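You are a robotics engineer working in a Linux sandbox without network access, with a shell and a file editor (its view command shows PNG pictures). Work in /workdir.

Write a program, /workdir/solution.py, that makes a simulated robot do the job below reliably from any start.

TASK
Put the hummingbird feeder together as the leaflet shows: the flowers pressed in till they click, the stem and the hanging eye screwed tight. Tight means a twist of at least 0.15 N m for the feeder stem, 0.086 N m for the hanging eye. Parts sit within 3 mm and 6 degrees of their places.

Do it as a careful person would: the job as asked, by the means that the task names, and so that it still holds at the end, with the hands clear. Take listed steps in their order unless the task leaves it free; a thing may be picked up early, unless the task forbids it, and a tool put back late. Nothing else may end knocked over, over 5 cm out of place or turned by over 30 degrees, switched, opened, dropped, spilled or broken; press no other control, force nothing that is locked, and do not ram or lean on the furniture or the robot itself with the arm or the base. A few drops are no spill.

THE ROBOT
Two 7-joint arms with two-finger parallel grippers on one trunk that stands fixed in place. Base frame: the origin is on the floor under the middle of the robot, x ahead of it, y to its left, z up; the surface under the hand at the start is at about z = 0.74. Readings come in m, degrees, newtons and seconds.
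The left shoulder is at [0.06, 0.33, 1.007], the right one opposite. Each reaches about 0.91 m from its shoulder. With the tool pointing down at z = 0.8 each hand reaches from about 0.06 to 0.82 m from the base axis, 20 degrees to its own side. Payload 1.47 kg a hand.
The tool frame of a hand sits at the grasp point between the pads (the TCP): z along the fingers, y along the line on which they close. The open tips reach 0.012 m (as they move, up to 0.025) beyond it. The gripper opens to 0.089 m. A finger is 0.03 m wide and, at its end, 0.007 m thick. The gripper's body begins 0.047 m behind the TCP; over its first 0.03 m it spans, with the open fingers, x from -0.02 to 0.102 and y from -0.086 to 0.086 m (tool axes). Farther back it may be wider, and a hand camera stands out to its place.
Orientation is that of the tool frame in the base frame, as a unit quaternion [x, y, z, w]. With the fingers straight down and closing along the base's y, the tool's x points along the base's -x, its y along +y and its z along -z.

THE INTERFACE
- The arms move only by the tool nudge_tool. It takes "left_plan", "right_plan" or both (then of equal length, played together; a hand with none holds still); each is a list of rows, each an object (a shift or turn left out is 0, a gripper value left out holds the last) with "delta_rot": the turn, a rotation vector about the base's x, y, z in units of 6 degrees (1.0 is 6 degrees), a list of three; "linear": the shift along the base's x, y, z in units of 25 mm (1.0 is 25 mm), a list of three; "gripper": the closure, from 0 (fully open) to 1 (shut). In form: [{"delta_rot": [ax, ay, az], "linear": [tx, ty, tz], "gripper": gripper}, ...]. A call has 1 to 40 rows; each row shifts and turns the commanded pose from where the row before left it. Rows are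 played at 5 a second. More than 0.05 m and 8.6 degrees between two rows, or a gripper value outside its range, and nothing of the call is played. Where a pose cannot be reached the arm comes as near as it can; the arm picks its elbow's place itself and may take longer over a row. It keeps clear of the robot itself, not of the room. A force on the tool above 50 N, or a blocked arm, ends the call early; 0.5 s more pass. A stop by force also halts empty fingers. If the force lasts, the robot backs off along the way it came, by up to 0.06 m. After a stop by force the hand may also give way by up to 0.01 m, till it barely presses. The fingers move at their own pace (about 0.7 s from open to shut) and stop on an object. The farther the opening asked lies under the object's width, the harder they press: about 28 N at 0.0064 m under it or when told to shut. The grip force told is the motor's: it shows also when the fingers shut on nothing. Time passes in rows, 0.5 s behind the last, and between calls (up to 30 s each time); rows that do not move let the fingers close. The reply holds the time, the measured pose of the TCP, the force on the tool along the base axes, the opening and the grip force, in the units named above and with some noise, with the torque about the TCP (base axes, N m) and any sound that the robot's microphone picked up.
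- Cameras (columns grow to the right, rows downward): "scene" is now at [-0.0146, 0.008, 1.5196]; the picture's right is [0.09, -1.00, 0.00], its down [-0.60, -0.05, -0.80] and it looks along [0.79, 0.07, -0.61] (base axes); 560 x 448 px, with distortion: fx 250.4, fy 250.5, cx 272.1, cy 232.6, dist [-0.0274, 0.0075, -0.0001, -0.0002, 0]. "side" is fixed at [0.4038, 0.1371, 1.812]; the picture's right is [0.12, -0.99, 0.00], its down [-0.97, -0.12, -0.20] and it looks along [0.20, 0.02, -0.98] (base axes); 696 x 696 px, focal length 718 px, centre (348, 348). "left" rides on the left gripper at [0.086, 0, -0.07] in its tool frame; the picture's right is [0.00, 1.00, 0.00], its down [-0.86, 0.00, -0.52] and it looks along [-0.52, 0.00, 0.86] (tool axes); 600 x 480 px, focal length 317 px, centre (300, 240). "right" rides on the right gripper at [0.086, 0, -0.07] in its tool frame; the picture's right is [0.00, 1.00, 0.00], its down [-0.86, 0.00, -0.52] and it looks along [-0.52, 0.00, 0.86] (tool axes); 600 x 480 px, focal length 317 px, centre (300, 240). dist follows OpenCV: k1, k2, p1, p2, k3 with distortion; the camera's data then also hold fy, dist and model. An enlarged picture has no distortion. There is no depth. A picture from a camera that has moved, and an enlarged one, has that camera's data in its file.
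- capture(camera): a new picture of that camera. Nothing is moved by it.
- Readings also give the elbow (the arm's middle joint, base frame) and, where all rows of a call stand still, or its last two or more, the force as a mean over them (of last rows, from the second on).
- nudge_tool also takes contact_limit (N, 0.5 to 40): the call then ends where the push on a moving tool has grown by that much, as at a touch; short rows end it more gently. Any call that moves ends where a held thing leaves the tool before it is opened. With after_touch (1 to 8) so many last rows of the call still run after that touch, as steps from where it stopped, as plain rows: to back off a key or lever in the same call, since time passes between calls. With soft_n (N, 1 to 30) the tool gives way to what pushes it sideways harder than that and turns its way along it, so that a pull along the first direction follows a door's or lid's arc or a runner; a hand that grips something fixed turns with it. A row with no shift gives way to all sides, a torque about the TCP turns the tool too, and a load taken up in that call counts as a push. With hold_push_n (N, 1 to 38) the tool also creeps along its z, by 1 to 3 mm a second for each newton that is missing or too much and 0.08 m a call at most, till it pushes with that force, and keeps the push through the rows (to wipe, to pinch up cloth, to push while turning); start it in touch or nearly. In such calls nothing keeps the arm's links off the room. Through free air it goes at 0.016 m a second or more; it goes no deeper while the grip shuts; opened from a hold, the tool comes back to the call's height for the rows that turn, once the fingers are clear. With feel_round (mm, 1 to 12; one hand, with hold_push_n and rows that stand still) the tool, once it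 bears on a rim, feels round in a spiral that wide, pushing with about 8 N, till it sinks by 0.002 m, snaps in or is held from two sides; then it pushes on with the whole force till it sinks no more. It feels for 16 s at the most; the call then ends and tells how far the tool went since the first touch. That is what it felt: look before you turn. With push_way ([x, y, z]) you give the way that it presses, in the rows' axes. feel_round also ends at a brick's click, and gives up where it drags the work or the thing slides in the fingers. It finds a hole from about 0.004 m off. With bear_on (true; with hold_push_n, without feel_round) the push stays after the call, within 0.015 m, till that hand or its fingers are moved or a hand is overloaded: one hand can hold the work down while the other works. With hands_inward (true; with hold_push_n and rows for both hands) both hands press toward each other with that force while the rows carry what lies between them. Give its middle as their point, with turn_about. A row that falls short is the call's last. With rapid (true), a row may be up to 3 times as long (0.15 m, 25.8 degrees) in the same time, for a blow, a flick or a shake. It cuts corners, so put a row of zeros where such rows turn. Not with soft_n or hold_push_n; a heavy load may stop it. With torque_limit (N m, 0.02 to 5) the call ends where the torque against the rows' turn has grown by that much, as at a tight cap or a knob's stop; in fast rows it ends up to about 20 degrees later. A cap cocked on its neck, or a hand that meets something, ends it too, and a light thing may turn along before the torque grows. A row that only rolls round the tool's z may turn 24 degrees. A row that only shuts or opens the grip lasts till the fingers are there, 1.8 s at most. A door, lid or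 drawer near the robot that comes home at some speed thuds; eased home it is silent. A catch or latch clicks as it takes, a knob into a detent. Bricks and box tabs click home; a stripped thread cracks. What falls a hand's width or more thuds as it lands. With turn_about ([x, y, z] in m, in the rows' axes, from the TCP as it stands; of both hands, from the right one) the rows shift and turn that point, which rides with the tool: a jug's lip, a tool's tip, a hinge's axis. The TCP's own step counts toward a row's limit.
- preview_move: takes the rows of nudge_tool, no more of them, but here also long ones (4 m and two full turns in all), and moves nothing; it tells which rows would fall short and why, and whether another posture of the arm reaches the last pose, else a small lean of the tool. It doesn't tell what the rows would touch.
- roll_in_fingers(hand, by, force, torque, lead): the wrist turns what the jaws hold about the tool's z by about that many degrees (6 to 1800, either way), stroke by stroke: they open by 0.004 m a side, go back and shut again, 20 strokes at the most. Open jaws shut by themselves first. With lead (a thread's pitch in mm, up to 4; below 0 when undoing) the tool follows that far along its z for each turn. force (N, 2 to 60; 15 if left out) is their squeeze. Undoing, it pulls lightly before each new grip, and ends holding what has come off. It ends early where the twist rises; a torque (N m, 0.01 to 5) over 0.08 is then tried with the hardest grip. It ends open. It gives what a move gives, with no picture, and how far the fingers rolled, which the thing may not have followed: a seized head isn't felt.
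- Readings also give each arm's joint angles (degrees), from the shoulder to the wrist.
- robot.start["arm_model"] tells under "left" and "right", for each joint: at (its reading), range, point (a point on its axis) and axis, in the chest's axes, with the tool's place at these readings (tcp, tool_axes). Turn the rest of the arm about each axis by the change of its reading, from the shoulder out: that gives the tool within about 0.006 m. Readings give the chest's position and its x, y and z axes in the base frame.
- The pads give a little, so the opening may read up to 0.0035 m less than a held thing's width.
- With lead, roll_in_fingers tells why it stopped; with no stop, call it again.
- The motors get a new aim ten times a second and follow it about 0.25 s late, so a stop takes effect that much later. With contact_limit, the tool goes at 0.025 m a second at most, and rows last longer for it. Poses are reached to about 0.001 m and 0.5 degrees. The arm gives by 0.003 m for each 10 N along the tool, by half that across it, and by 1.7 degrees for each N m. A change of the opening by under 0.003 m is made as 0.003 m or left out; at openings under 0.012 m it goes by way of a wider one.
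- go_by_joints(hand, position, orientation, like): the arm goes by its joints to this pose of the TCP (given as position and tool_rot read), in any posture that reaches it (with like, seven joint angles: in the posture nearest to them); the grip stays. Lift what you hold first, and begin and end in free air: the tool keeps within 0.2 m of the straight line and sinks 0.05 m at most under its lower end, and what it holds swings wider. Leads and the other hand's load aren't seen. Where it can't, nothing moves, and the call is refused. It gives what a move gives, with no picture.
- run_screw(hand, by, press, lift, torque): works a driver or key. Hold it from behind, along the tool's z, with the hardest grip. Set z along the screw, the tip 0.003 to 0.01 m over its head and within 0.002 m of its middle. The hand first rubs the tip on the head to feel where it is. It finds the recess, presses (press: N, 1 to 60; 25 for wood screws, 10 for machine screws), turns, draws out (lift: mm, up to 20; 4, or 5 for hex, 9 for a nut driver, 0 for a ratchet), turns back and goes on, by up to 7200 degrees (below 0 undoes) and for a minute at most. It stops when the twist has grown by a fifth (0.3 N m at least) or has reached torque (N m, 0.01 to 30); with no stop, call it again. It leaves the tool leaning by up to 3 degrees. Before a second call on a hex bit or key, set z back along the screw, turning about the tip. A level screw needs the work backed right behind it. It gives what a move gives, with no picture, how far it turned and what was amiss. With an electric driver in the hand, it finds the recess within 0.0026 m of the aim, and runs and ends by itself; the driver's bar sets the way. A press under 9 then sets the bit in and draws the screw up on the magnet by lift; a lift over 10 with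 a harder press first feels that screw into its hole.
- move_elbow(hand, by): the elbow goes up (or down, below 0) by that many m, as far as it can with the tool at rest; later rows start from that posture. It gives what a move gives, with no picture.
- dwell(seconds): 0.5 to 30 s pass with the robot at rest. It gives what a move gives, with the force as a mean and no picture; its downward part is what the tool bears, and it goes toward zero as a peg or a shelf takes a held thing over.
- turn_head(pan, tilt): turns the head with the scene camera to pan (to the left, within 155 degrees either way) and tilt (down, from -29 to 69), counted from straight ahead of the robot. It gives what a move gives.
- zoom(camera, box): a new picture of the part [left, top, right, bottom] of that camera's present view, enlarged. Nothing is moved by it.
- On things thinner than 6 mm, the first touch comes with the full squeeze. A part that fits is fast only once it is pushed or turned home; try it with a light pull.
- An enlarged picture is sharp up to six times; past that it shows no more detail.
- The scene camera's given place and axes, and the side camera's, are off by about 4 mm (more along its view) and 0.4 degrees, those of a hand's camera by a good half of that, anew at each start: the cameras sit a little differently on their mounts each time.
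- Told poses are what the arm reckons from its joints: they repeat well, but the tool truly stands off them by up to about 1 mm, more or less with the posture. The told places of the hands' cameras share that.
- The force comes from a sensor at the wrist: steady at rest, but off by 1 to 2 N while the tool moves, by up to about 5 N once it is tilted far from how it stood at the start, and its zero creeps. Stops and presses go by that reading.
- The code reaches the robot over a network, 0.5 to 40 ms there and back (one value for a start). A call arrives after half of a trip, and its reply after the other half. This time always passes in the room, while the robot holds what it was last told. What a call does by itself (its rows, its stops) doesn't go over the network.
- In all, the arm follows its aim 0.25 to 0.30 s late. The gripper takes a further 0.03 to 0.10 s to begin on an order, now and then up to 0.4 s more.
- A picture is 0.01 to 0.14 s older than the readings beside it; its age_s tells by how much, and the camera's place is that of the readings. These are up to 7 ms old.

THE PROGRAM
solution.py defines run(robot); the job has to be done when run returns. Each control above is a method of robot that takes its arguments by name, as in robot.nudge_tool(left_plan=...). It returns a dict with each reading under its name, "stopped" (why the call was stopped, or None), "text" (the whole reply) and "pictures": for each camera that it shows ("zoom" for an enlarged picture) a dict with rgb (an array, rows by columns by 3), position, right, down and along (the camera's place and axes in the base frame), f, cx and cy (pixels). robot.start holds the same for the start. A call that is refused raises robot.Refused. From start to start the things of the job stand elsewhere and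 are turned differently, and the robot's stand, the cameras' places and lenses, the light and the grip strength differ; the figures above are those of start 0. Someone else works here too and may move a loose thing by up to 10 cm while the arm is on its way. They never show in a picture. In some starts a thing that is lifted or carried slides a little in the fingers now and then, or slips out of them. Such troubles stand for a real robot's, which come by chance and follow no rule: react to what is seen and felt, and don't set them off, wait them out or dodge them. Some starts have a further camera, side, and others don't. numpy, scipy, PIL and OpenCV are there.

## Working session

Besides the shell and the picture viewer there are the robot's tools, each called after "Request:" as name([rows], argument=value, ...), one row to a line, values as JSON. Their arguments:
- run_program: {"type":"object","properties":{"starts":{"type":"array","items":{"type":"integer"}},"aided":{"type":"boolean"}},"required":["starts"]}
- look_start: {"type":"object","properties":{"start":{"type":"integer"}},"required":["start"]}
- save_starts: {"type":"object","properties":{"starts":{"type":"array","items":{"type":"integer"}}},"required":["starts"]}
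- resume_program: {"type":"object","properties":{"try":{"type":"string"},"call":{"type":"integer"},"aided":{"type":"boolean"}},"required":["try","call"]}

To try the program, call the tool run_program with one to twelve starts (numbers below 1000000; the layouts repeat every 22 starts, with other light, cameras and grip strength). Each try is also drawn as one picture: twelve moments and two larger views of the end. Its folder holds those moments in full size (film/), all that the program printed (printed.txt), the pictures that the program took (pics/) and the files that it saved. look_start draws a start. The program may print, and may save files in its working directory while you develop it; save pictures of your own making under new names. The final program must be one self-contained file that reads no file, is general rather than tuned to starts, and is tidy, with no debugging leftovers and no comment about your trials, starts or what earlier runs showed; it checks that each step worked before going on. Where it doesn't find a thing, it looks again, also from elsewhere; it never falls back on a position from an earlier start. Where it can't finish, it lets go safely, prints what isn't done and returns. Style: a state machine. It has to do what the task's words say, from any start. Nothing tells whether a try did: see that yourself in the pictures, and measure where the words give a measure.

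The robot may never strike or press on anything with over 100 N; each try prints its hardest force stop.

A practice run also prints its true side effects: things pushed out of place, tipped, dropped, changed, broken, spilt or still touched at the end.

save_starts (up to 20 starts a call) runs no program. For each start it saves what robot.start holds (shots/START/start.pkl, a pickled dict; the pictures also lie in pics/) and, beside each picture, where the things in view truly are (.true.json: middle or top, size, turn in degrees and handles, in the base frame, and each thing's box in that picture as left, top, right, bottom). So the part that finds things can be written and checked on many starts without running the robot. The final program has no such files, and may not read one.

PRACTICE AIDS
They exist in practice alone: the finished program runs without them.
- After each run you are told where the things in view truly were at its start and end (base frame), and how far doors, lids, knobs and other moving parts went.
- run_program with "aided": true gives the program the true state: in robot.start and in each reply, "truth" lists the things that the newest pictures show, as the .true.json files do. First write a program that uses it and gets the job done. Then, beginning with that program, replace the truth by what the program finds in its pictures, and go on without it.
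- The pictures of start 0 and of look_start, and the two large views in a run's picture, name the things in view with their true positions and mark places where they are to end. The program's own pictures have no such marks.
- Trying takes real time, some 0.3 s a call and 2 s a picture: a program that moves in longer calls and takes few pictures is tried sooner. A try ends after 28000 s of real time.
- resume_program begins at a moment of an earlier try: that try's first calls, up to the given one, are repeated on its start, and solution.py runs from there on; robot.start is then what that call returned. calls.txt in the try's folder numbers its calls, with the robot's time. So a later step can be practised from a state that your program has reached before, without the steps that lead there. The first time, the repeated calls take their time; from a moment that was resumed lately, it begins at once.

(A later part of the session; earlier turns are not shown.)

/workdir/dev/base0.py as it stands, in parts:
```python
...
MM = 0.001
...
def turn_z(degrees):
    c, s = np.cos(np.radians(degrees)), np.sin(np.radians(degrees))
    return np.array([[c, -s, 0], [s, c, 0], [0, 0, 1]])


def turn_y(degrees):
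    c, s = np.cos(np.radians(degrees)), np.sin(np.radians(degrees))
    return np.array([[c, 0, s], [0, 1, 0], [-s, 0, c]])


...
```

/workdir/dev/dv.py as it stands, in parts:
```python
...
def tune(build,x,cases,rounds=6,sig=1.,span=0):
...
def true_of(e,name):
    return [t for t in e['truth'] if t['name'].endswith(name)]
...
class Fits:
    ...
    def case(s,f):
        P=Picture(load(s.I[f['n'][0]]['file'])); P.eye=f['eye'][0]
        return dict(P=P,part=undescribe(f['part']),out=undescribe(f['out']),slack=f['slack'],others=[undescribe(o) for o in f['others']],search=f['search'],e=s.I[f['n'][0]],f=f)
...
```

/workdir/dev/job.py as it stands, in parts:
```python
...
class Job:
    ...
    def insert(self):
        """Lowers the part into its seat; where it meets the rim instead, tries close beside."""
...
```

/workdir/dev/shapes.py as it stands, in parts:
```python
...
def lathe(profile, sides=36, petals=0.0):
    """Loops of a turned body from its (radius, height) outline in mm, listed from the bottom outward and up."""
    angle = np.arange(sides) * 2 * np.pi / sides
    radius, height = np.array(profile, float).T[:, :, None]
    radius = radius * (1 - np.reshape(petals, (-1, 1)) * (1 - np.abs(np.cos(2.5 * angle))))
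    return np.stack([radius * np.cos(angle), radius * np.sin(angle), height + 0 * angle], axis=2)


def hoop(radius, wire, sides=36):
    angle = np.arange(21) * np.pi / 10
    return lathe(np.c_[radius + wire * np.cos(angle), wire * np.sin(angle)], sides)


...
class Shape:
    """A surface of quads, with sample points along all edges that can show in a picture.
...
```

```bash
cd /workdir; cat dev/dv.py dev/fv.py dev/pr.py dev/ps.py dev/lg.py dev/resume.py dev/t16.py dev/t11.py
```

```text
import sys; sys.path.insert(0,'/workdir/dev')
from mt import *
for m in ('base0','shapes','vision','world','motion','plan'): exec(compile(open(f'/workdir/dev/{m}.py').read(),f'dev/{m}.py','exec'))
np.set_printoptions(precision=2,suppress=True,linewidth=200)
def tool(e,p):
    A=np.c_[p['right'],p['down'],p['along']]
    s,c=np.sin(np.radians(CAMT)),np.cos(np.radians(CAMT))
    T=A@np.array([[0,1,0],[-c,0,-s],[-s,0,c]])
    return np.array(e['rd'][e['camera']+'_position']),T
CAMT=31.15
def draw(P,parts,others=(),im=None,k=1,gamma=1):
    if im is None:
        im=cv2.resize(P.rgb[...,::-1],None,fx=k,fy=k,interpolation=cv2.INTER_CUBIC); im=(255*(im/255.)**gamma).astype(np.uint8)
    for part in parts:
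        X,n,o=P.edges(part,[q for q in list(parts)+list(others) if q is not part])
        for u,oo in zip((P.project(X)+.5)*k-.5,o): cv2.circle(im,tuple(np.round(u*8).astype(int)),6,(255,255,0) if oo else (255,0,255),-1,cv2.LINE_AA,3)
    return im
def rect(P,origin,a,b,ar,br,res=12,grid=5,gamma=.6):
    "plane origin + s*a (right) + t*b (up), ranges in mm"
    s=np.arange(ar[0],ar[1],1/res);t=np.arange(br[1],br[0],-1/res)
    X=origin+s[None,:,None]*MM*np.array(a)+t[:,None,None]*MM*np.array(b)
    im=cv2.remap(P.rgb[...,::-1].copy(),P.project(X).astype(np.float32),None,cv2.INTER_CUBIC); im=(255*(im/255.)**gamma).astype(np.uint8); o=im.copy()
    for g in range(-300,300,grid):
        x=int(round((g-ar[0])*res));y=int(round((br[1]-g)*res))
        cv2.line(o,(x,0),(x,9999),(255,255,255),1);cv2.line(o,(0,y),(9999,y),(255,255,255),1)
        cv2.putText(im,str(g),(x-8,28),0,.35,(255,0,0),1);cv2.putText(im,str(g),(0,y+4),0,.35,(255,0,0),1)
    return cv2.addWeighted(im,.75,o,.25,0)
from scipy.spatial import cKDTree
def residuals(P,part,others,span=0):
    X,n,o=P.edges(part,others); u=P.project(X); step=max(span*P.scale(part.at)/24,.5,P.focal/2000)
    S=P.evidence(part.shape.tint,u,n,o,step); pull=S**2*np.exp(-.5*(TAPS/3)**2)+1e-12
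    f=pull@TAPS/pull.sum(1)
    for _ in range(2):
        pull=S**2*np.exp(-.5*((TAPS-f[:,None])/2)**2)+1e-12; f=pull@TAPS/pull.sum(1)
    w=pull.max(1)/(pull.max(1)+.01)/(1+(f/2.5)**2)**2
    return X,n,f,w,step
def tune(build,x,cases,rounds=6,sig=1.,span=0):
    "cases: dict(P,part,slack,others,arg)"
    x=np.array(x,float); x0=x.copy(); sig=np.broadcast_to(sig,x.shape)
    for it in range(rounds):
        H=np.diag(1/sig**2)*10; g=-H@(x-x0); qs=[]; cache={}
        for c in cases:
            key=c.get('arg')
            if key not in cache: cache[key]=(build(x,key),[build(x+1e-4*e,key) for e in np.eye(len(x))])
            sh,ds=cache[key]; P=c['P']
            part,q=align([P],replace(c['part'],shape=sh),c['slack'],c.get('others',()),c.get('search',.006)); c['fit']=part; c['q']=q; qs.append(q)
            X,n,f,w,step=residuals(P,part,c.get('others',()),span if it<rounds-2 else 0)
            if len(X)<8: continue
            idx=cKDTree(sh.points).query((X-part.at)@part.axes)[1]; u=P.project(X)
            A=np.array([np.sum((P.project(X+(d.points[idx]-sh.points[idx])@part.axes.T*1e3)-u)*n,1)*10/step if len(d.points)==len(sh.points) else 0*f for d in ds]).T
            mv=[MM*a+0*X for a in np.eye(3)]+[np.radians(1)*np.cross(a,X-X.mean(0)) for a in np.eye(3)]
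            B=np.array([np.sum((P.project(X+m/10)-u)*n,1)*10/step for m in mv]).T
            w=w*min(1,60/len(w))/2; sl=np.maximum(c['slack'],1e-4)
            K=np.linalg.inv((B.T*w)@B+np.diag(1/sl**2)); AB=(A.T*w)@B
            H+=(A.T*w)@A-AB@K@AB.T; g+=(A.T*w)@f-AB@K@((B.T*w)@f)
        x=x+np.linalg.solve(H,g); print(it,'q %.2f'%np.mean(qs),x)
    print('sd',np.sqrt(np.diag(np.linalg.inv(H))))
    return x
class RArm(Arm):
    def __init__(s,e): s.side=e['camera']; s.readings=e['rd']
def cal(I,side):
    "camera offset from the first finger picture of that side"
    e=next(e for e in I if e['camera']==side); a=RArm(e); P=Picture(load(e['file'])); f=a.fingers; ray=unit(f.middle-P.eye)
    seen,q=align_best([P],[f.moved(ray*MM*k) for k in (0,-4,4)],(4,4,4,0,0,0))
    return (f.at-seen.at)@f.axes,q
def pic(I,k,off=None):
    e=I[k]; a=RArm(e)
    if off is None: off=cal(I,e['camera'])[0]
    return Picture(load(e['file']),a.pose.axes@off),a
def true_of(e,name):
    return [t for t in e['truth'] if t['name'].endswith(name)]
def undescribe(d):
    S={k.name:k.shape for k in STEPS}; S.update(BOWL=BOWL,CONE=CONE,POST=POST,HOLE=HOLE,ROD=ROD)
    return Part(S[d[0]] if isinstance(d[0],str) else Shape(d[0][0],*d[0][1]),d[1],d[2])
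class Fits:
    def __init__(s,d):
        s.d=d; s.I={e['n']:e for e in index(d)}; best={}
        for f in pickle.load(open(d+'/fits.pkl','rb')):
            f['name']=f['part'][0] if isinstance(f['part'][0],str) else 'fingers' if len(f['part'][0][1])==4 else 'seal*'
            k=(f['n'][0],f['name'],f['by'],tuple(f['slack']))
            if k not in best or f['q']>best[k]['q']: best[k]=f
        s.F=list(best.values())
    def case(s,f):
        P=Picture(load(s.I[f['n'][0]]['file'])); P.eye=f['eye'][0]
        return dict(P=P,part=undescribe(f['part']),out=undescribe(f['out']),slack=f['slack'],others=[undescribe(o) for o in f['others']],search=f['search'],e=s.I[f['n'][0]],f=f)
    def show(s,f):
        c=s.case(f); return draw(c['P'],[c['out']],c['others'],gamma=.7),f"{s.d[-9:]} n{f['n'][0]} {f['by']} {f['name']} {f['q']:.2f}"
from dv import *
# fv.py run maxq [cols scale] or run n1,n2
X=Fits('runs/'+sys.argv[1]); a=sys.argv[2]
F=[f for f in X.F if (f['q']<float(a) if '.' in a else str(f['n'][0]) in a.split(','))][:12]
sheet([X.show(f) for f in F],'v/m.png',int(sys.argv[3]) if len(sys.argv)>3 else 3,float(sys.argv[4]) if len(sys.argv)>4 else .8)
import sys,re
t=open(f'/workdir/runs/{sys.argv[1]}/printed.txt').read().rstrip()
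t=re.sub(r'\n     ',' | ',t); L=t.split('\n')
a=int(sys.argv[2]) if len(sys.argv)>2 else 0; b=int(sys.argv[3]) if len(sys.argv)>3 else None
print('\n'.join(l[:420] for l in L[a:b])); print(len(L),'lines')
# ps.py RUN fromstep [max]: compact log from the k-th successful CHECK on
import sys,re
t=open(f'/workdir/runs/{sys.argv[1]}/printed.txt').read().rstrip()
t=re.sub(r'\n     ',' | ',t); L=t.split('\n'); k=int(sys.argv[2]); out=[]; c=0
for i,l in enumerate(L):
    if c>=k and not (l.startswith(('SURVEY','RECOVER','RELEASE','LOCATE')) and '([' not in l):
        l=re.sub(r' t=\d+','',l); l=re.sub(r' tilt 0/0','',l); l=re.sub(r'\| stroke ([\d.]+) [^|]*False ',r's\1 ',l); out.append(l[:int(sys.argv[4]) if len(sys.argv)>4 else 400])
    if l.startswith('CHECK') and not L[i+1].startswith('Setback'): c+=1
print('\n'.join(out[:int(sys.argv[3]) if len(sys.argv)>3 else None])); print(len(out),'lines')
import pickle,sys,numpy as np
L=pickle.load(open(sys.argv[1]+'/log.pkl','rb')); a,b=int(sys.argv[2]),int(sys.argv[3]); names=sys.argv[4:]
for e in L:
    if a<=e['n']<=b:
        k=e['args']; h='right' if 'right_plan' in k else 'left'; pl=k.get(h+'_plan')
        s=''
        if pl:
            d=np.sum([r.get('linear',[0,0,0]) for r in pl],0)*25; w=np.sum([r.get('delta_rot',[0,0,0]) for r in pl],0)*6
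            s=f"{h[0]} n{len(pl)} d{np.round(d,1).tolist()} w{round(w[2])} "+(f"g{pl[0]['gripper']:.2f}" if 'gripper' in pl[0] else '')+str({x:y for x,y in k.items() if 'plan' not in x} or '')
            s+=f" t{e['t']} p{e[h+'_position']} F{e[h+'_contact_force']} Tz{e[h+'_torque'][2]} gap{e[h+'_finger_gap']} {e.get('heard','')} {(e['stopped'] or '')[:60]}"
        else: s=e['call']+' '+str(e['tag'])
        tr=[(t['centre'],t['yaw'],t['tilt']) for t in e.get('truth',[]) for n in names if t['name'].endswith(n)]
        print(e['n'],e['stack'][min(3,len(e['stack'])-1)] if pl else e['stack'][1],s,tr or '')
# resume.py RUN fitted_count [extra.py]: builds solution.py that goes on from the first survey with that many parts fitted; prints the call
import sys,pickle,base64,os
st,S=pickle.load(open(f'/workdir/runs/{sys.argv[1]}/snaps.pkl','rb')); k=int(sys.argv[2])
n=k if k>12 else min(n for n,s in S.items() if s['feeder'] and s['feeder'][3] and len(s['feeder'][2])==k)
x=f"BLOB={base64.b64encode(pickle.dumps((st,S[n])))!r}\ndef experiment(r): restored(r,BLOB).run()\n"
for f in sys.argv[3:]: x+=open(f).read()
open('/workdir/dev/_extra.py','w').write(x); os.system('/workdir/dev/build.sh dev _extra.py'); print('log call',n)
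import pickle,glob,sys,numpy as np
for f in sorted(glob.glob('runs/*/log.pkl')):
    if len(sys.argv)>1 and f[5:8]<sys.argv[1]: continue
    try: L=pickle.load(open(f,'rb'))
    except Exception as x: print(f,x); continue
    print(f[5:-8],len(L),'t',L[-1].get('t') if L else None)
    for i,e in enumerate(L):
        s=e.get('stopped') or ''
        if 'left the tool' in s or 'thud' in str(e.get('heard','')):
            h='right' if 'right_plan' in e['args'] else 'left'
            print('    n',e.get('n'),'t',e['t'],e.get('tag'),e.get('stack',[''])[1:5],h,e.get(h+'_position'),'gap',L[i-1].get(h+'_finger_gap'),e.get('heard'),s[:50])
from dv import *
import time
class FakeArm(Arm):
    def __init__(s,side): s.side=side; s.habit=0
    def can_follow(s,poses): return True
arms=[FakeArm('left'),FakeArm('right')]
dirs=[f'data/s{s}' for s in (22,23,28,30,32,33,35,36,37,39,41,43)]+[f'data/a{s}' for s in (2,3,4,5,7,9,12,16)]
for d in sys.argv[1:] or dirs:
    I=index(d); t0=time.time()
    V=Overhead([Picture(load(e['file'])) for e in I[1:3]]); ground,table=V.ground()
    fd=Feeder(V.find(CONE,TABLE,table).at); loose=[]
    for k in (COVER,MOAT,*[FLOWER]*6,STEM,EYE,SEAL): loose.append(V.find(k.shape,TABLE+.006*(k is FLOWER),table))
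    out=f'{d} {apart(fd.at,SHOULDER["left"]):.3f}'
    for k in STEPS:
        if fd.fitted and apart(fd.at,SHOULDER['left'])>.655:
            p=better_place(fd.at,table,Relief(ground,loose)); out+=f' draw{(p-fd.at)[:2]}'; fd.move_to(p)
        part=min((p for p in loose if p.shape is k.shape),key=lambda p:apart(p.at,SHOULDER['left'])); loose.remove(part)
        R=Relief(ground,loose+fd.parts)
        for hop in range(3):
            m=plan_move(arms,k,part,R,seats=fd.seats(k)) or plan_move(arms,k,part,R,table=table)
            if m is None: out+=f' NO {k.name}'; break
            out+=f" {k.name.split()[-1][:3]}:{m.arm.side[0]}{m.grip.lean}"+('' if m.seat else '>')
            if m.seat: break
            part=part.seen_from(m.grip).carried_by(m.goal); out+=f'{part.at[:2]}'
        fd.fitted.append((m.seat if m and m.seat else fd.seats(k)[0]).seen_from(fd.frame))
    print(out,'%.0fs'%(time.time()-t0))
```

```bash
cd /workdir; python dev/pr.py 023_start0; cat dev/mt.py dev/util.py; python - <<'E'
import sys; sys.path.insert(0,'dev')
from dv import *
X=Fits('runs/023_start0')
for f in X.F:
    print(f['n'],f['name'],f['by'],f['slack'],round(f['q'],2))
E
```

```text
SURVEY n=2 t=490 | stock 2 0.874 ([0.5540 0.1072 0.7860] [0.5676 0.1803 0.7980] [0.6288 0.0483 0.7700])
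CHOOSE n=5 t=494 | move seal right <[0.7051 -0.1445 0.7687] y1 l8> <[0.5432 0.0536 0.7687] y38 l8> False 0.000
APPROACH n=6 t=494 | look [-3.77 1.96 -0.00] 0.853 vs[-1.4 -0.5 -0.0 tilt 0/0]
GRIP n=9 t=500 | gap 0.015 [0.000] [0.20 0.60 0.20]
Setback in GRIP: the fingers did not shut on the seal
RECOVER n=16 t=508
SURVEY n=19 t=511 | stock 2 0.888 ([0.7073 -0.1445 0.7435] [0.5559 0.1067 0.7840] [0.5672 0.1797 0.7980] [0.6040 0.0466 0.7980])
CHOOSE n=22 t=514
LOCATE n=22 t=514 | feeder [0.6622 0.1321 0.7400] 15.9  | head offset [-0.002 -0.003 0.000]
SURVEY n=25 t=520 | stock 2 0.889 ([0.7073 -0.1445 0.7435] [0.5585 0.1062 0.7800] [0.5674 0.1797 0.7980] [0.6034 0.0457 0.7980])
CHOOSE n=28 t=525 | move seal right <[0.7538 -0.1227 0.7687] y17 l8> <[0.5432 0.0536 0.7687] y38 l8> False 0.000
APPROACH n=29 t=525 | look [-3.26 2.17 0.00] 0.802 vs[-1.3 0.1 0.0 tilt 0/0]
GRIP n=32 t=531 | gap 0.018 [9.30] [0.30 0.40 0.20] | gripped [-2.28 0.09 28.15] 0.723 vs[-1.7 -0.2 -0.0 tilt 0/1] | bias [2.39 0.01 -2.48]
SET_DOWN n=46 t=545 | held [-0.32 0.34 -0.04] 0.742 | held is vs[-1.3 -1.6 -0.2 tilt 1/1] | set down [0.71 0.34 -0.50]
SURVEY n=53 t=556 | stock 2 0.773 ([0.5586 0.1060 0.7800] [0.5668 0.1790 0.7980] [0.6032 0.0456 0.7980])
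CHOOSE n=56 t=560 | move seal left <[0.5469 0.0546 0.7670] y-134 l0> <[0.6622 0.1321 0.9130] y-18 l0> True 0.000
APPROACH n=57 t=560 | look [-0.30 0.87 0.00] 0.892 vs[-0.4 -1.5 -0.0 tilt 0/0]
GRIP n=60 t=568 | gap 0.018 [12.50] [0.00 0.20 -0.20] | gripped [-0.57 -0.69 26.90] 0.888 vs[0.5 -0.9 -0.0 tilt 0/1] | bias [1.99 -0.08 -2.15]
AIM n=65 t=573 | held [-1.01 0.62 -0.00] 0.853 | held is vs[-0.4 -0.3 0.4 tilt 0/1] | target [-1.19 0.22 0.00] 0.964
INSERT n=67 t=578 | down [0.000 0.000 0.000] -0.099 [-0.10 0.40 0.40] True None
RELEASE n=70 t=584
CHECK n=73 t=587 | feeder [0.6620 0.1323 0.7400] 23.1  | check [-0.07 0.25 1.36] 0.916
SURVEY n=75 t=587 | stock 1 0.896 ()
CHOOSE n=78 t=592 | move hanging eye right <[0.8160 -0.1659 0.7891] y-30 l20> <[0.5573 0.2767 0.7891] y51 l20> False 0.000
APPROACH n=79 t=592 | look [-6.44 1.61 -0.00] 0.879 vs[-0.8 -0.5 -0.0 tilt 0/0]
CHOOSE n=82 t=599 | move hanging eye right <[0.8109 -0.1701 0.7891] y57 l20> <[0.5573 0.2767 0.7891] y51 l20> False 0.000
APPROACH n=83 t=599 | look [-0.15 0.89 -0.00] 0.880 vs[-0.9 0.4 -0.0 tilt 0/0]
GRIP n=85 t=604 | gap 0.006 [27.50] [0.10 -0.40 0.40] | gripped [-12.77 0.35 47.95] 0.910 vs[-0.9 0.6 -0.1 tilt 0/1] | bias [-1.41 0.01 1.37]
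SET_DOWN n=99 t=619 | held [0.25 -0.26 0.09] 0.843 | held is vs[-1.4 -0.7 -1.1 tilt 1/0] | set down [0.48 0.79 -0.28]
SURVEY n=107 t=636 | stock 1 0.880 ()
CHOOSE n=110 t=641 | move hanging eye left <[0.5638 0.2811 0.7854] y45 l0> <[0.6620 0.1323 0.9394] y72 l0> True 0.000
APPROACH n=111 t=641 | look [-2.78 0.18 0.00] 0.823 vs[0.0 0.3 -0.0 tilt 0/0]
CHOOSE n=114 t=646 | move hanging eye left <[0.5610 0.2813 0.7854] y51 l0> <[0.6620 0.1323 0.9394] y72 l0> True 0.000
APPROACH n=115 t=646 | look [-0.36 -0.07 0.00] 0.876 vs[-0.3 0.2 -0.0 tilt 0/0]
GRIP n=117 t=647 | gap 0.006 [27.70] [-0.100 0.000 -0.100] | gripped [-0.68 -0.54 45.10] 0.842 vs[-1.3 -1.4 -0.1 tilt 0/0] | bias [1.74 -0.06 -1.88]
AIM n=126 t=658 | held [0.11 -0.45 -0.00] 0.696 | held is vs[-1.1 -1.4 -0.1 tilt 1/0] | target [-1.65 -0.09 0.00] 0.643
INSERT n=128 t=662 | down [0.000 0.000 0.000] 6.7 [-0.40 -0.10 -1.00] True None | down [0.000 0.000 0.000] 0.133 [-1.30 0.00 0.50] True None
SCREW n=136 t=672 | axis [-1.67 -0.07 0.21] -0.035 0.733 | stroke 180.1 [0.6621 0.1314 0.9419] 0.006 [2.30 -0.90 3.10] [0.000 -0.080 0.010] False | stroke 361.2 [0.6600 0.1304 0.9410] 0.006 [-1.90 -1.80 3.50] [0.020 0.080 0.030] False | stroke 541.4 [0.6601 0.1312 0.9400] 0.006 [-1.40 -1.20 3.40] [0.080 0.020 0.020] False | stroke 721.2 [0.6603 0.1312 0.9395] 0.006 [-2.50 -0.50 3.70] [0.030 0.070 0.010] False | strok
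RELEASE n=206 t=770
CHECK n=209 t=774 | feeder [0.6622 0.1329 0.7400] 1.078  | check [-0.63 0.18 2.24] 0.723
SURVEY n=211 t=774 | stock 0 1.000 ()
CHOOSE n=214 t=779
The feeder is assembled.
43 lines
import sys; sys.path.insert(0,'/workdir/dev')
from util import *
def sheet(items,out,cols=4,scale=.7):
    ims=[]
    for im,label in items:
        im=cv2.resize(im,None,fx=scale,fy=scale,interpolation=cv2.INTER_AREA).copy()
        cv2.putText(im,label,(4,14),0,.45,(255,255,255),3);cv2.putText(im,label,(4,14),0,.45,(0,0,0),1); ims.append(im)
    h=max(i.shape[0] for i in ims);w=max(i.shape[1] for i in ims);rows=(len(ims)+cols-1)//cols
    S=np.zeros((rows*h,cols*w,3),np.uint8)
    for k,i in enumerate(ims): S[k//cols*h:k//cols*h+i.shape[0],k%cols*w:k%cols*w+i.shape[1]]=i
    cv2.imwrite(out,S)
if __name__=='__main__':
    I=index(sys.argv[1]); a,b=int(sys.argv[2]),int(sys.argv[3])
    sheet([(cv2.imread(e['file']),f"{k} {e['tag']} {e['camera']}") for k,e in list(enumerate(I))[a:b]],'v/m.png',int(sys.argv[4]) if len(sys.argv)>4 else 4,float(sys.argv[5]) if len(sys.argv)>5 else .7)
import json,cv2,numpy as np,sys
sys.path.insert(0,'/workdir')
from mont import mont
def load(f):
    f=f.replace('.png','').replace('.json','')
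    p=json.load(open(f+'.json'))
    for k in('position','right','down','along'): p[k]=np.array(p[k])
    p['rgb']=cv2.imread(f+'.png')[...,::-1].copy()
    return p
def proj(p,X):
    d=np.array(X)-np.array(p['position'])
    z=d@np.array(p['along'])
    return np.stack([p['cx']+p['f']*(d@np.array(p['right']))/z, p['cy']+p['f']*(d@np.array(p['down']))/z],-1)
def sideview(p,xy,half,z0,z1,res=6,grid=5):
    c=np.array([*xy,0.]);d=c-p['position'];d[2]=0;d/=np.linalg.norm(d);e=np.array([d[1],-d[0],0])
    a=np.arange(-half,half,1/res);z=np.arange(z1,z0,-1/res)
    X=c+a[None,:,None]*e/1000+(0.74+z[:,None,None]/1000)*np.array([0,0,1])
    uv=proj(p,X).astype(np.float32)
    im=cv2.remap(p['rgb'][...,::-1].copy(),uv[...,0],uv[...,1],cv2.INTER_CUBIC)
    o=im.copy()
    for g in range(-200,200,grid):
        x=int((g+half)*res);y=int((z1-g)*res)
        cv2.line(o,(x,0),(x,9999),(255,255,255),1);cv2.line(o,(0,y),(9999,y),(255,255,255),1)
    im=cv2.addWeighted(im,.75,o,.25,0)
    for g in range(-200,200,10):
        x=int((g+half)*res);y=int((z1-g)*res)
        cv2.putText(im,str(g),(x-8,12),0,.4,(255,0,0),1);cv2.putText(im,str(g),(0,y+4),0,.4,(255,0,0),1)
    return im
def topview(p,xy,z,half,res=6,grid=5):
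    a=np.arange(-half,half,1/res)/1000
    X=np.stack(np.broadcast_arrays(xy[0]-a[:,None],xy[1]-a[None,:],z),-1)
    uv=proj(p,X).astype(np.float32)
    im=cv2.remap(p['rgb'][...,::-1].copy(),uv[...,0],uv[...,1],cv2.INTER_CUBIC)
    if grid:
        o=im.copy()
        for g in range(-200,200,grid):
            x=int((g+half)*res)
            cv2.line(o,(x,0),(x,9999),(255,255,255),1);cv2.line(o,(0,x),(9999,x),(255,255,255),1)
        im=cv2.addWeighted(im,.8,o,.2,0)
    return im
import glob,pickle,os
def index(d):
    L=pickle.load(open(d+'/log.pkl','rb'))
    fs=sorted((f for f in glob.glob(d+'/pics/*.png') if not os.path.basename(f).startswith('000')),key=lambda f:int(os.path.basename(f).split('_')[0]))
    out=[];rd={};i=max(0,len(fs)-sum(e['call'] in('capture','zoom') for e in L))
    for e in L:
        rd.update({k:v for k,v in e.items() if k.startswith(('left_','right_'))})
        if e['call'] in('capture','zoom'):
            if i<len(fs): out.append(dict(file=fs[i],tag=e['tag'],n=e['n'],camera=e['args']['camera'],truth=e.get('truth',[]),rd=dict(rd),args=e['args']))
            i+=1
    return out
from scipy.spatial.transform import Rotation as Rot
def calibrated(p,x):
    p=dict(p); A=np.c_[p['right'],p['down'],p['along']]
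    p['position']=p['position']+A@x[:3]*1e-3
    A=A@Rot.from_rotvec(x[3:6],degrees=True).as_matrix()
    p['right'],p['down'],p['along']=A.T; return p
def onplane(p,uv,z):
    uv=np.array(uv,float); d=p['along']+(uv[...,:1]-p['cx'])/p['f']*p['right']+(uv[...,1:]-p['cy'])/p['f']*p['down']
    return p['position']+d*((z-p['position'][2])/d[...,2:])
[9] seal approach (5, 5, 0, 0, 0, 5) 0.85
[25] cover measure_cover (8, 8, 0, 0, 0, 0) 0.95
[25] cover measure_cover (2, 2, 0, 0, 0, 1) 0.96
[32] seal approach (5, 5, 0, 0, 0, 5) 0.8
[45] seal* grip (2, 2, 0, 0.07, 0.07, 5) 0.72
[45] seal* grip (2, 2, 2, 1.5, 1.5, 1.5) 0.73
[48] seal* sense_held (2, 2, 0, 0.0702, 0.0702, 5) 0.74
[60] seal approach (5, 5, 0, 0, 0, 5) 0.89
[64] seal* grip (2, 2, 0, 0.07, 0.07, 5) 0.89
[64] seal* grip (2, 2, 2, 1.5, 1.5, 1.5) 0.85
[67] seal* sense_held (2, 2, 0, 0.07, 0.07, 5) 0.85
[67] ROD aim (5, 5, 0, 0, 0, 0) 0.96
[74] cover measure_cover (8, 8, 0, 0, 0, 0) 0.95
[74] cover measure_cover (2, 2, 0, 0, 0, 1) 0.94
[75] seal check (0.5, 0.5, 2, 0, 0, 5) 0.92
[82] hanging eye approach (5, 5, 0, 0, 0, 5) 0.88
[85] hanging eye approach (5, 5, 0, 0, 0, 5) 0.88
[98] hanging eye grip (2, 2, 0, 0.4685, 0.4685, 5) 0.91
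[98] hanging eye grip (2, 2, 2, 1.5, 1.5, 1.5) 0.91
[102] hanging eye sense_held (2, 2, 0, 0.4685, 0.4685, 5) 0.84
[114] hanging eye approach (5, 5, 0, 0, 0, 5) 0.82
[117] hanging eye approach (5, 5, 0, 0, 0, 5) 0.88
[125] hanging eye grip (2, 2, 0, 0.4685, 0.4685, 5) 0.84
[125] hanging eye grip (2, 2, 2, 1.5, 1.5, 1.5) 0.87
[128] hanging eye sense_held (2, 2, 0, 0.4685, 0.4685, 5) 0.7
[128] ROD aim (5, 5, 0, 0, 0, 0) 0.64
[210] cover measure_cover (8, 8, 0, 0, 0, 0) 0.96
[210] cover measure_cover (2, 2, 0, 0, 0, 1) 0.9
[211] hanging eye check (0.5, 0.5, 2, 0, 0, 5) 0.72
```

```bash
cd /workdir; python dev/fv.py 023_start0 82,98,102,117,125,128,211 4 0.8
```

```text
(no output)
```

View /workdir/v/m.png

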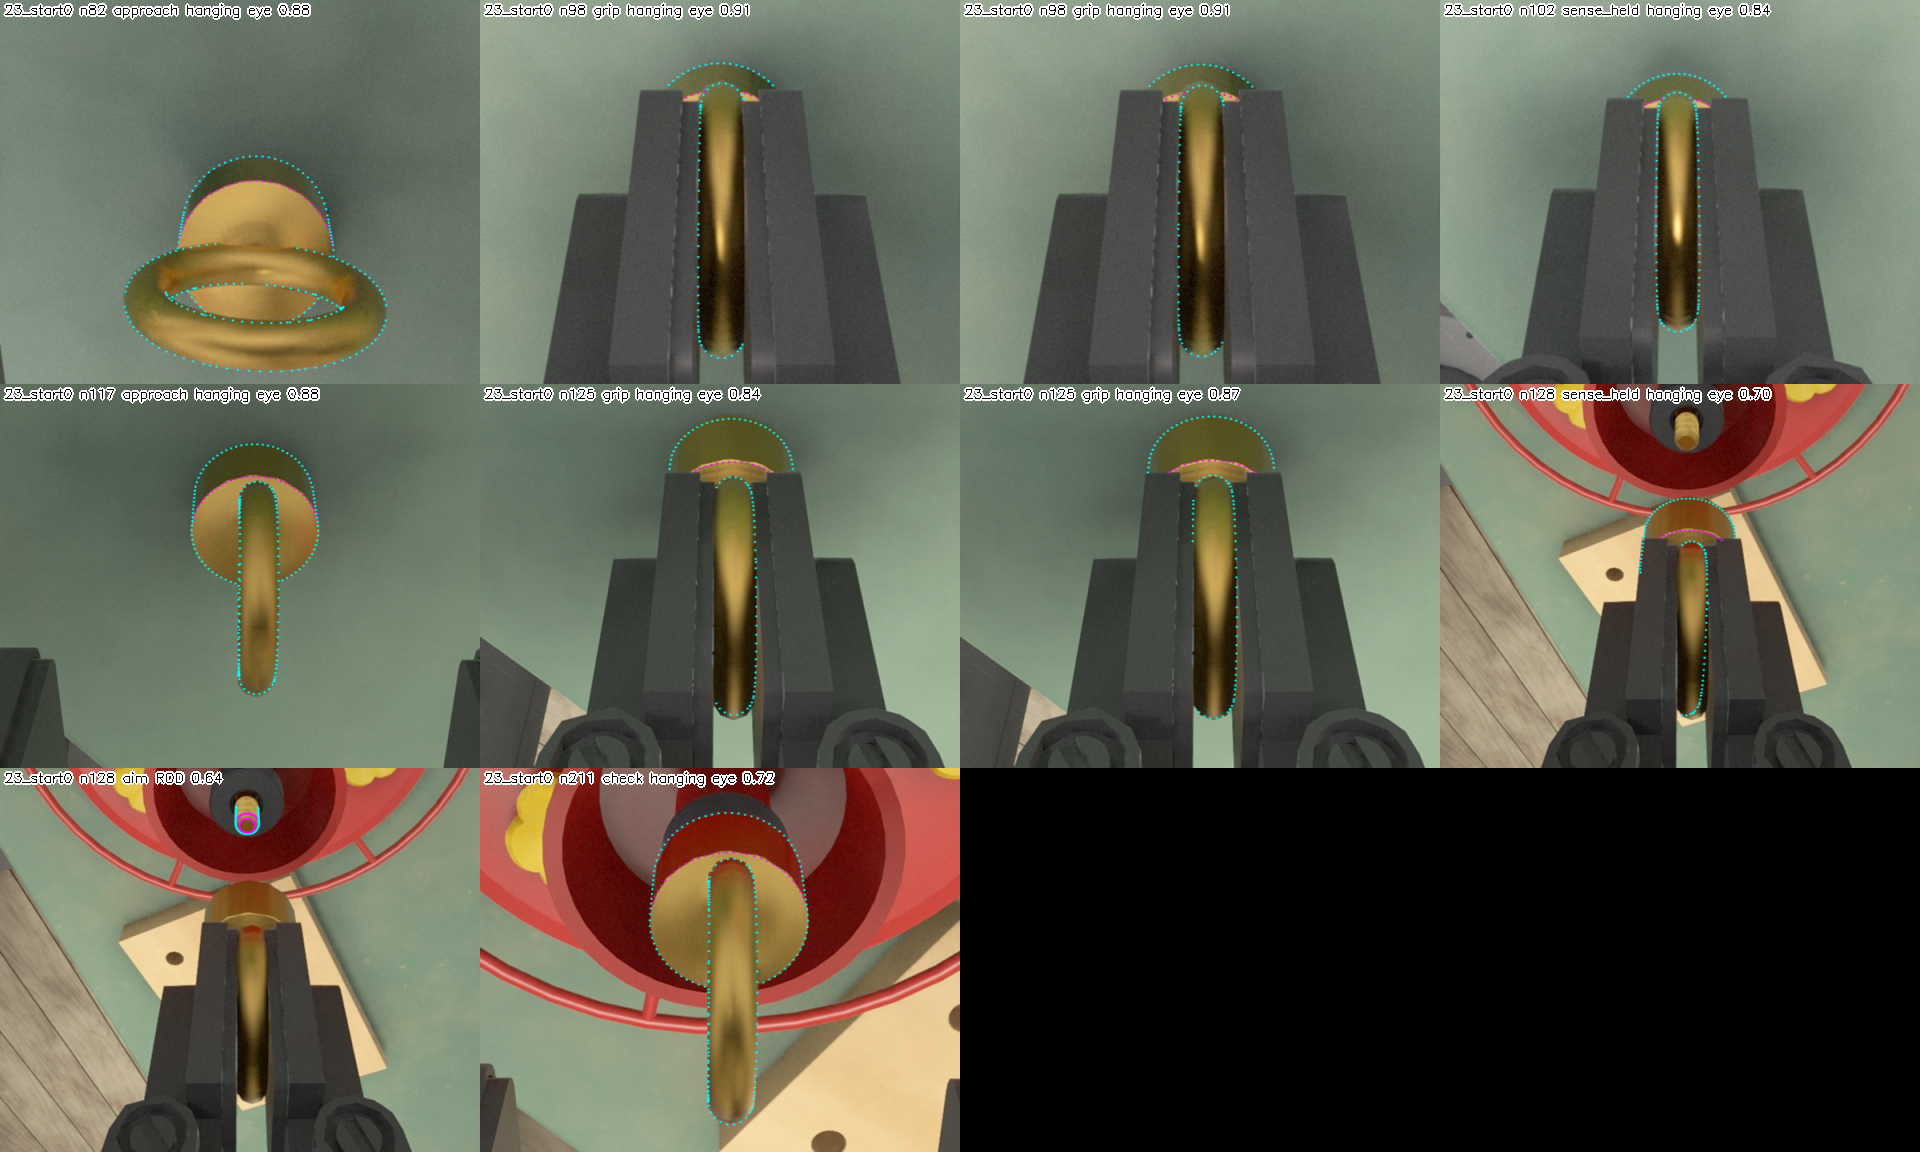

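```bash
cd /workdir; cat > dev/t15.py <<'E'
from dv import *
X=Fits('runs/023_start0')
cs=[]
for f in X.F:
    if f['name']=='hanging eye' and f['slack'][2]==0:
        c=X.case(f); c['part']=c['out']; c['slack']=(2,2,0,0.1,0.1,5); cs.append(c)
        print(f['n'],c['out'].at,true_of(c['e'],'eye'))
def build(x,k):
    return Shape("gold", lathe([(0, 0), (x[0], 0), (x[0], x[1]), (4, 18), (0, 18)]), hoop(x[2], x[3]) @ turn_y(90) @ turn_z(90) + [0, 0, x[4]],spacing=1.5)
tune(build,[11.1,12.8,14.05,2.8,30],cs,5,sig=3)
for c in cs: print(c['f']['n'],c['q'],(c['fit'].at-c['out'].at)/MM)
tune(build,[11,13,15,3,31],cs,5,sig=3)
for c in cs: print(c['f']['n'],c['q'],(c['fit'].at-c['out'].at)/MM)
e=X.I[211]; print(e['truth'])
E
python dev/t15.py
```

```text
[82] [ 0.81 -0.17  0.74] [{'name': 'hanging eye', 'centre': [0.814, -0.166, 0.764], 'size': [0.036, 0.022, 0.049], 'yaw': -123.0, 'tilt': 0, 'foot_top_z': [0.74, 0.789]}]
[85] [ 0.81 -0.17  0.74] [{'name': 'hanging eye', 'centre': [0.814, -0.166, 0.764], 'size': [0.036, 0.022, 0.049], 'yaw': -123.0, 'tilt': 0, 'foot_top_z': [0.74, 0.789]}]
[98] [ 0.81 -0.17  0.74] [{'name': 'hanging eye', 'centre': [0.814, -0.166, 0.765], 'size': [0.036, 0.022, 0.049], 'yaw': -123.0, 'tilt': 1, 'foot_top_z': [0.74, 0.789]}]
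[102] [0.56 0.28 0.76] [{'name': 'hanging eye', 'centre': [0.562, 0.28, 0.785], 'size': [0.036, 0.022, 0.049], 'yaw': -129.0, 'tilt': 0, 'foot_top_z': [0.761, 0.81]}]
[114] [0.56 0.28 0.74] [{'name': 'hanging eye', 'centre': [0.561, 0.281, 0.764], 'size': [0.036, 0.022, 0.049], 'yaw': -130.0, 'tilt': 0, 'foot_top_z': [0.74, 0.789]}]
[117] [0.56 0.28 0.74] [{'name': 'hanging eye', 'centre': [0.561, 0.281, 0.764], 'size': [0.036, 0.022, 0.049], 'yaw': -130.0, 'tilt': 0, 'foot_top_z': [0.74, 0.789]}]
[125] [0.56 0.28 0.74] [{'name': 'hanging eye', 'centre': [0.561, 0.282, 0.764], 'size': [0.036, 0.022, 0.049], 'yaw': -129.0, 'tilt': 0, 'foot_top_z': [0.74, 0.789]}]
[128] [0.65 0.11 0.92] [{'name': 'hanging eye', 'centre': [0.656, 0.116, 0.945], 'size': [0.036, 0.022, 0.049], 'yaw': -109.0, 'tilt': 0, 'foot_top_z': [0.92, 0.969]}]
0 q 0.84 [11.09 12.81 14.    2.78 30.  ]
1 q 0.85 [11.09 12.8  13.97  2.77 29.98]
2 q 0.84 [11.09 12.78 13.94  2.77 29.97]
3 q 0.84 [11.1  12.75 13.92  2.76 29.96]
4 q 0.84 [11.1  12.74 13.9   2.76 29.97]
sd [0.02 0.1  0.03 0.01 0.1 ]
[82] 0.8095238095238095 [ 0.03 -0.01  0.  ]
[85] 0.8862275449101796 [-0.03 -0.03  0.  ]
[98] 0.9240506329113924 [-0.06 -0.06 -0.  ]
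[102] 0.8703703703703703 [-0.04 -0.08 -0.  ]
[114] 0.8418367346938775 [-0.01 -0.06  0.  ]
[117] 0.8564356435643564 [-0.02 -0.05  0.  ]
[125] 0.8421052631578947 [-0.1  -0.12  0.  ]
[128] 0.6796116504854369 [-0.04 -0.11  0.  ]
0 q 0.62 [11.04 12.93 15.06  2.95 30.85]
1 q 0.63 [11.07 12.86 15.08  2.91 30.51]
2 q 0.66 [11.07 12.82 15.15  2.84 30.23]
3 q 0.68 [11.08 12.8  15.18  2.8  29.93]
4 q 0.68 [11.08 12.81 15.2   2.76 29.78]
sd [0.02 0.08 0.05 0.01 0.09]
[82] 0.38967136150234744 [ 0.24 -0.14  0.  ]
[85] 0.754601226993865 [0.02 0.05 0.  ]
[98] 0.7317073170731707 [ 0.3   0.48 -0.  ]
[102] 0.75 [ 0.34  0.41 -0.  ]
[114] 0.6751269035532995 [0.2  0.14 0.  ]
[117] 0.7313432835820896 [0.12 0.14 0.  ]
[125] 0.8383838383838383 [ 0.41  0.53 -0.  ]
[128] 0.6 [0.13 0.51 0.  ]
[{'name': 'feeder cover', 'centre': [0.662, 0.133, 0.789], 'size': [0.219, 0.219, 0.03], 'yaw': -176.0, 'tilt': 0, 'foot_top_z': [0.774, 0.804]}, {'name': 'ant moat', 'centre': [0.661, 0.133, 0.876], 'size': [0.056, 0.056, 0.026], 'yaw': -116.0, 'tilt': 0, 'foot_top_z': [0.863, 0.889]}, {'name': 'moat seal', 'centre': [0.661, 0.133, 0.89], 'size': [0.02, 0.02, 0.008], 'yaw': 10.0, 'tilt': 0, 'foot_top_z': [0.886, 0.894]}, {'name': 'feeder flower', 'centre': [0.693, 0.086, 0.785], 'size': [0.03, 0.03, 0.022], 'yaw': -117.0, 'tilt': 0, 'foot_top_z': [0.774, 0.796]}, {'name': 'feeder flower', 'centre': [0.686, 0.183, 0.785], 'size': [0.03, 0.03, 0.022], 'yaw': -128.0, 'tilt': 0, 'foot_top_z': [0.774, 0.796]}, {'name': 'feeder flower', 'centre': [0.637, 0.083, 0.785], 'size': [0.03, 0.03, 0.022], 'yaw': 171.0, 'tilt': 0, 'foot_top_z': [0.774, 0.796]}, {'name': 'feeder flower', 'centre': [0.631, 0.179, 0.785], 'size': [0.03, 0.03, 0.022], 'yaw': -6.0, 'tilt': 0, 'foot_top_z': [0.774, 0.796]}, {'name': 'feeder flower',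 'centre': [0.606, 0.129, 0.785], 'size': [0.03, 0.03, 0.022], 'yaw': -49.0, 'tilt': 0, 'foot_top_z': [0.774, 0.796]}, {'name': 'feeder flower', 'centre': [0.718, 0.136, 0.785], 'size': [0.03, 0.03, 0.022], 'yaw': -65.0, 'tilt': 0, 'foot_top_z': [0.774, 0.796]}, {'name': 'feeder stem', 'centre': [0.661, 0.132, 0.855], 'size': [0.026, 0.026, 0.102], 'yaw': -35.0, 'tilt': 0, 'foot_top_z': [0.804, 0.906]}, {'name': 'hanging eye', 'centre': [0.661, 0.132, 0.918], 'size': [0.036, 0.022, 0.049], 'yaw': -135.0, 'tilt': 0, 'foot_top_z': [0.894, 0.943]}, {'name': 'flower block', 'centre': [0.605, -0.073, 0.749], 'size': [0.18, 0.115, 0.018], 'yaw': -83.0, 'tilt': 0, 'foot_top_z': [0.74, 0.758]}, {'name': 'feeder leaflet', 'centre': [0.964, 0.236, 0.873], 'size': [0.42, 0.193, 0.265], 'yaw': -90.0, 'tilt': 0, 'foot_top_z': [0.74, 1.005]}]
```

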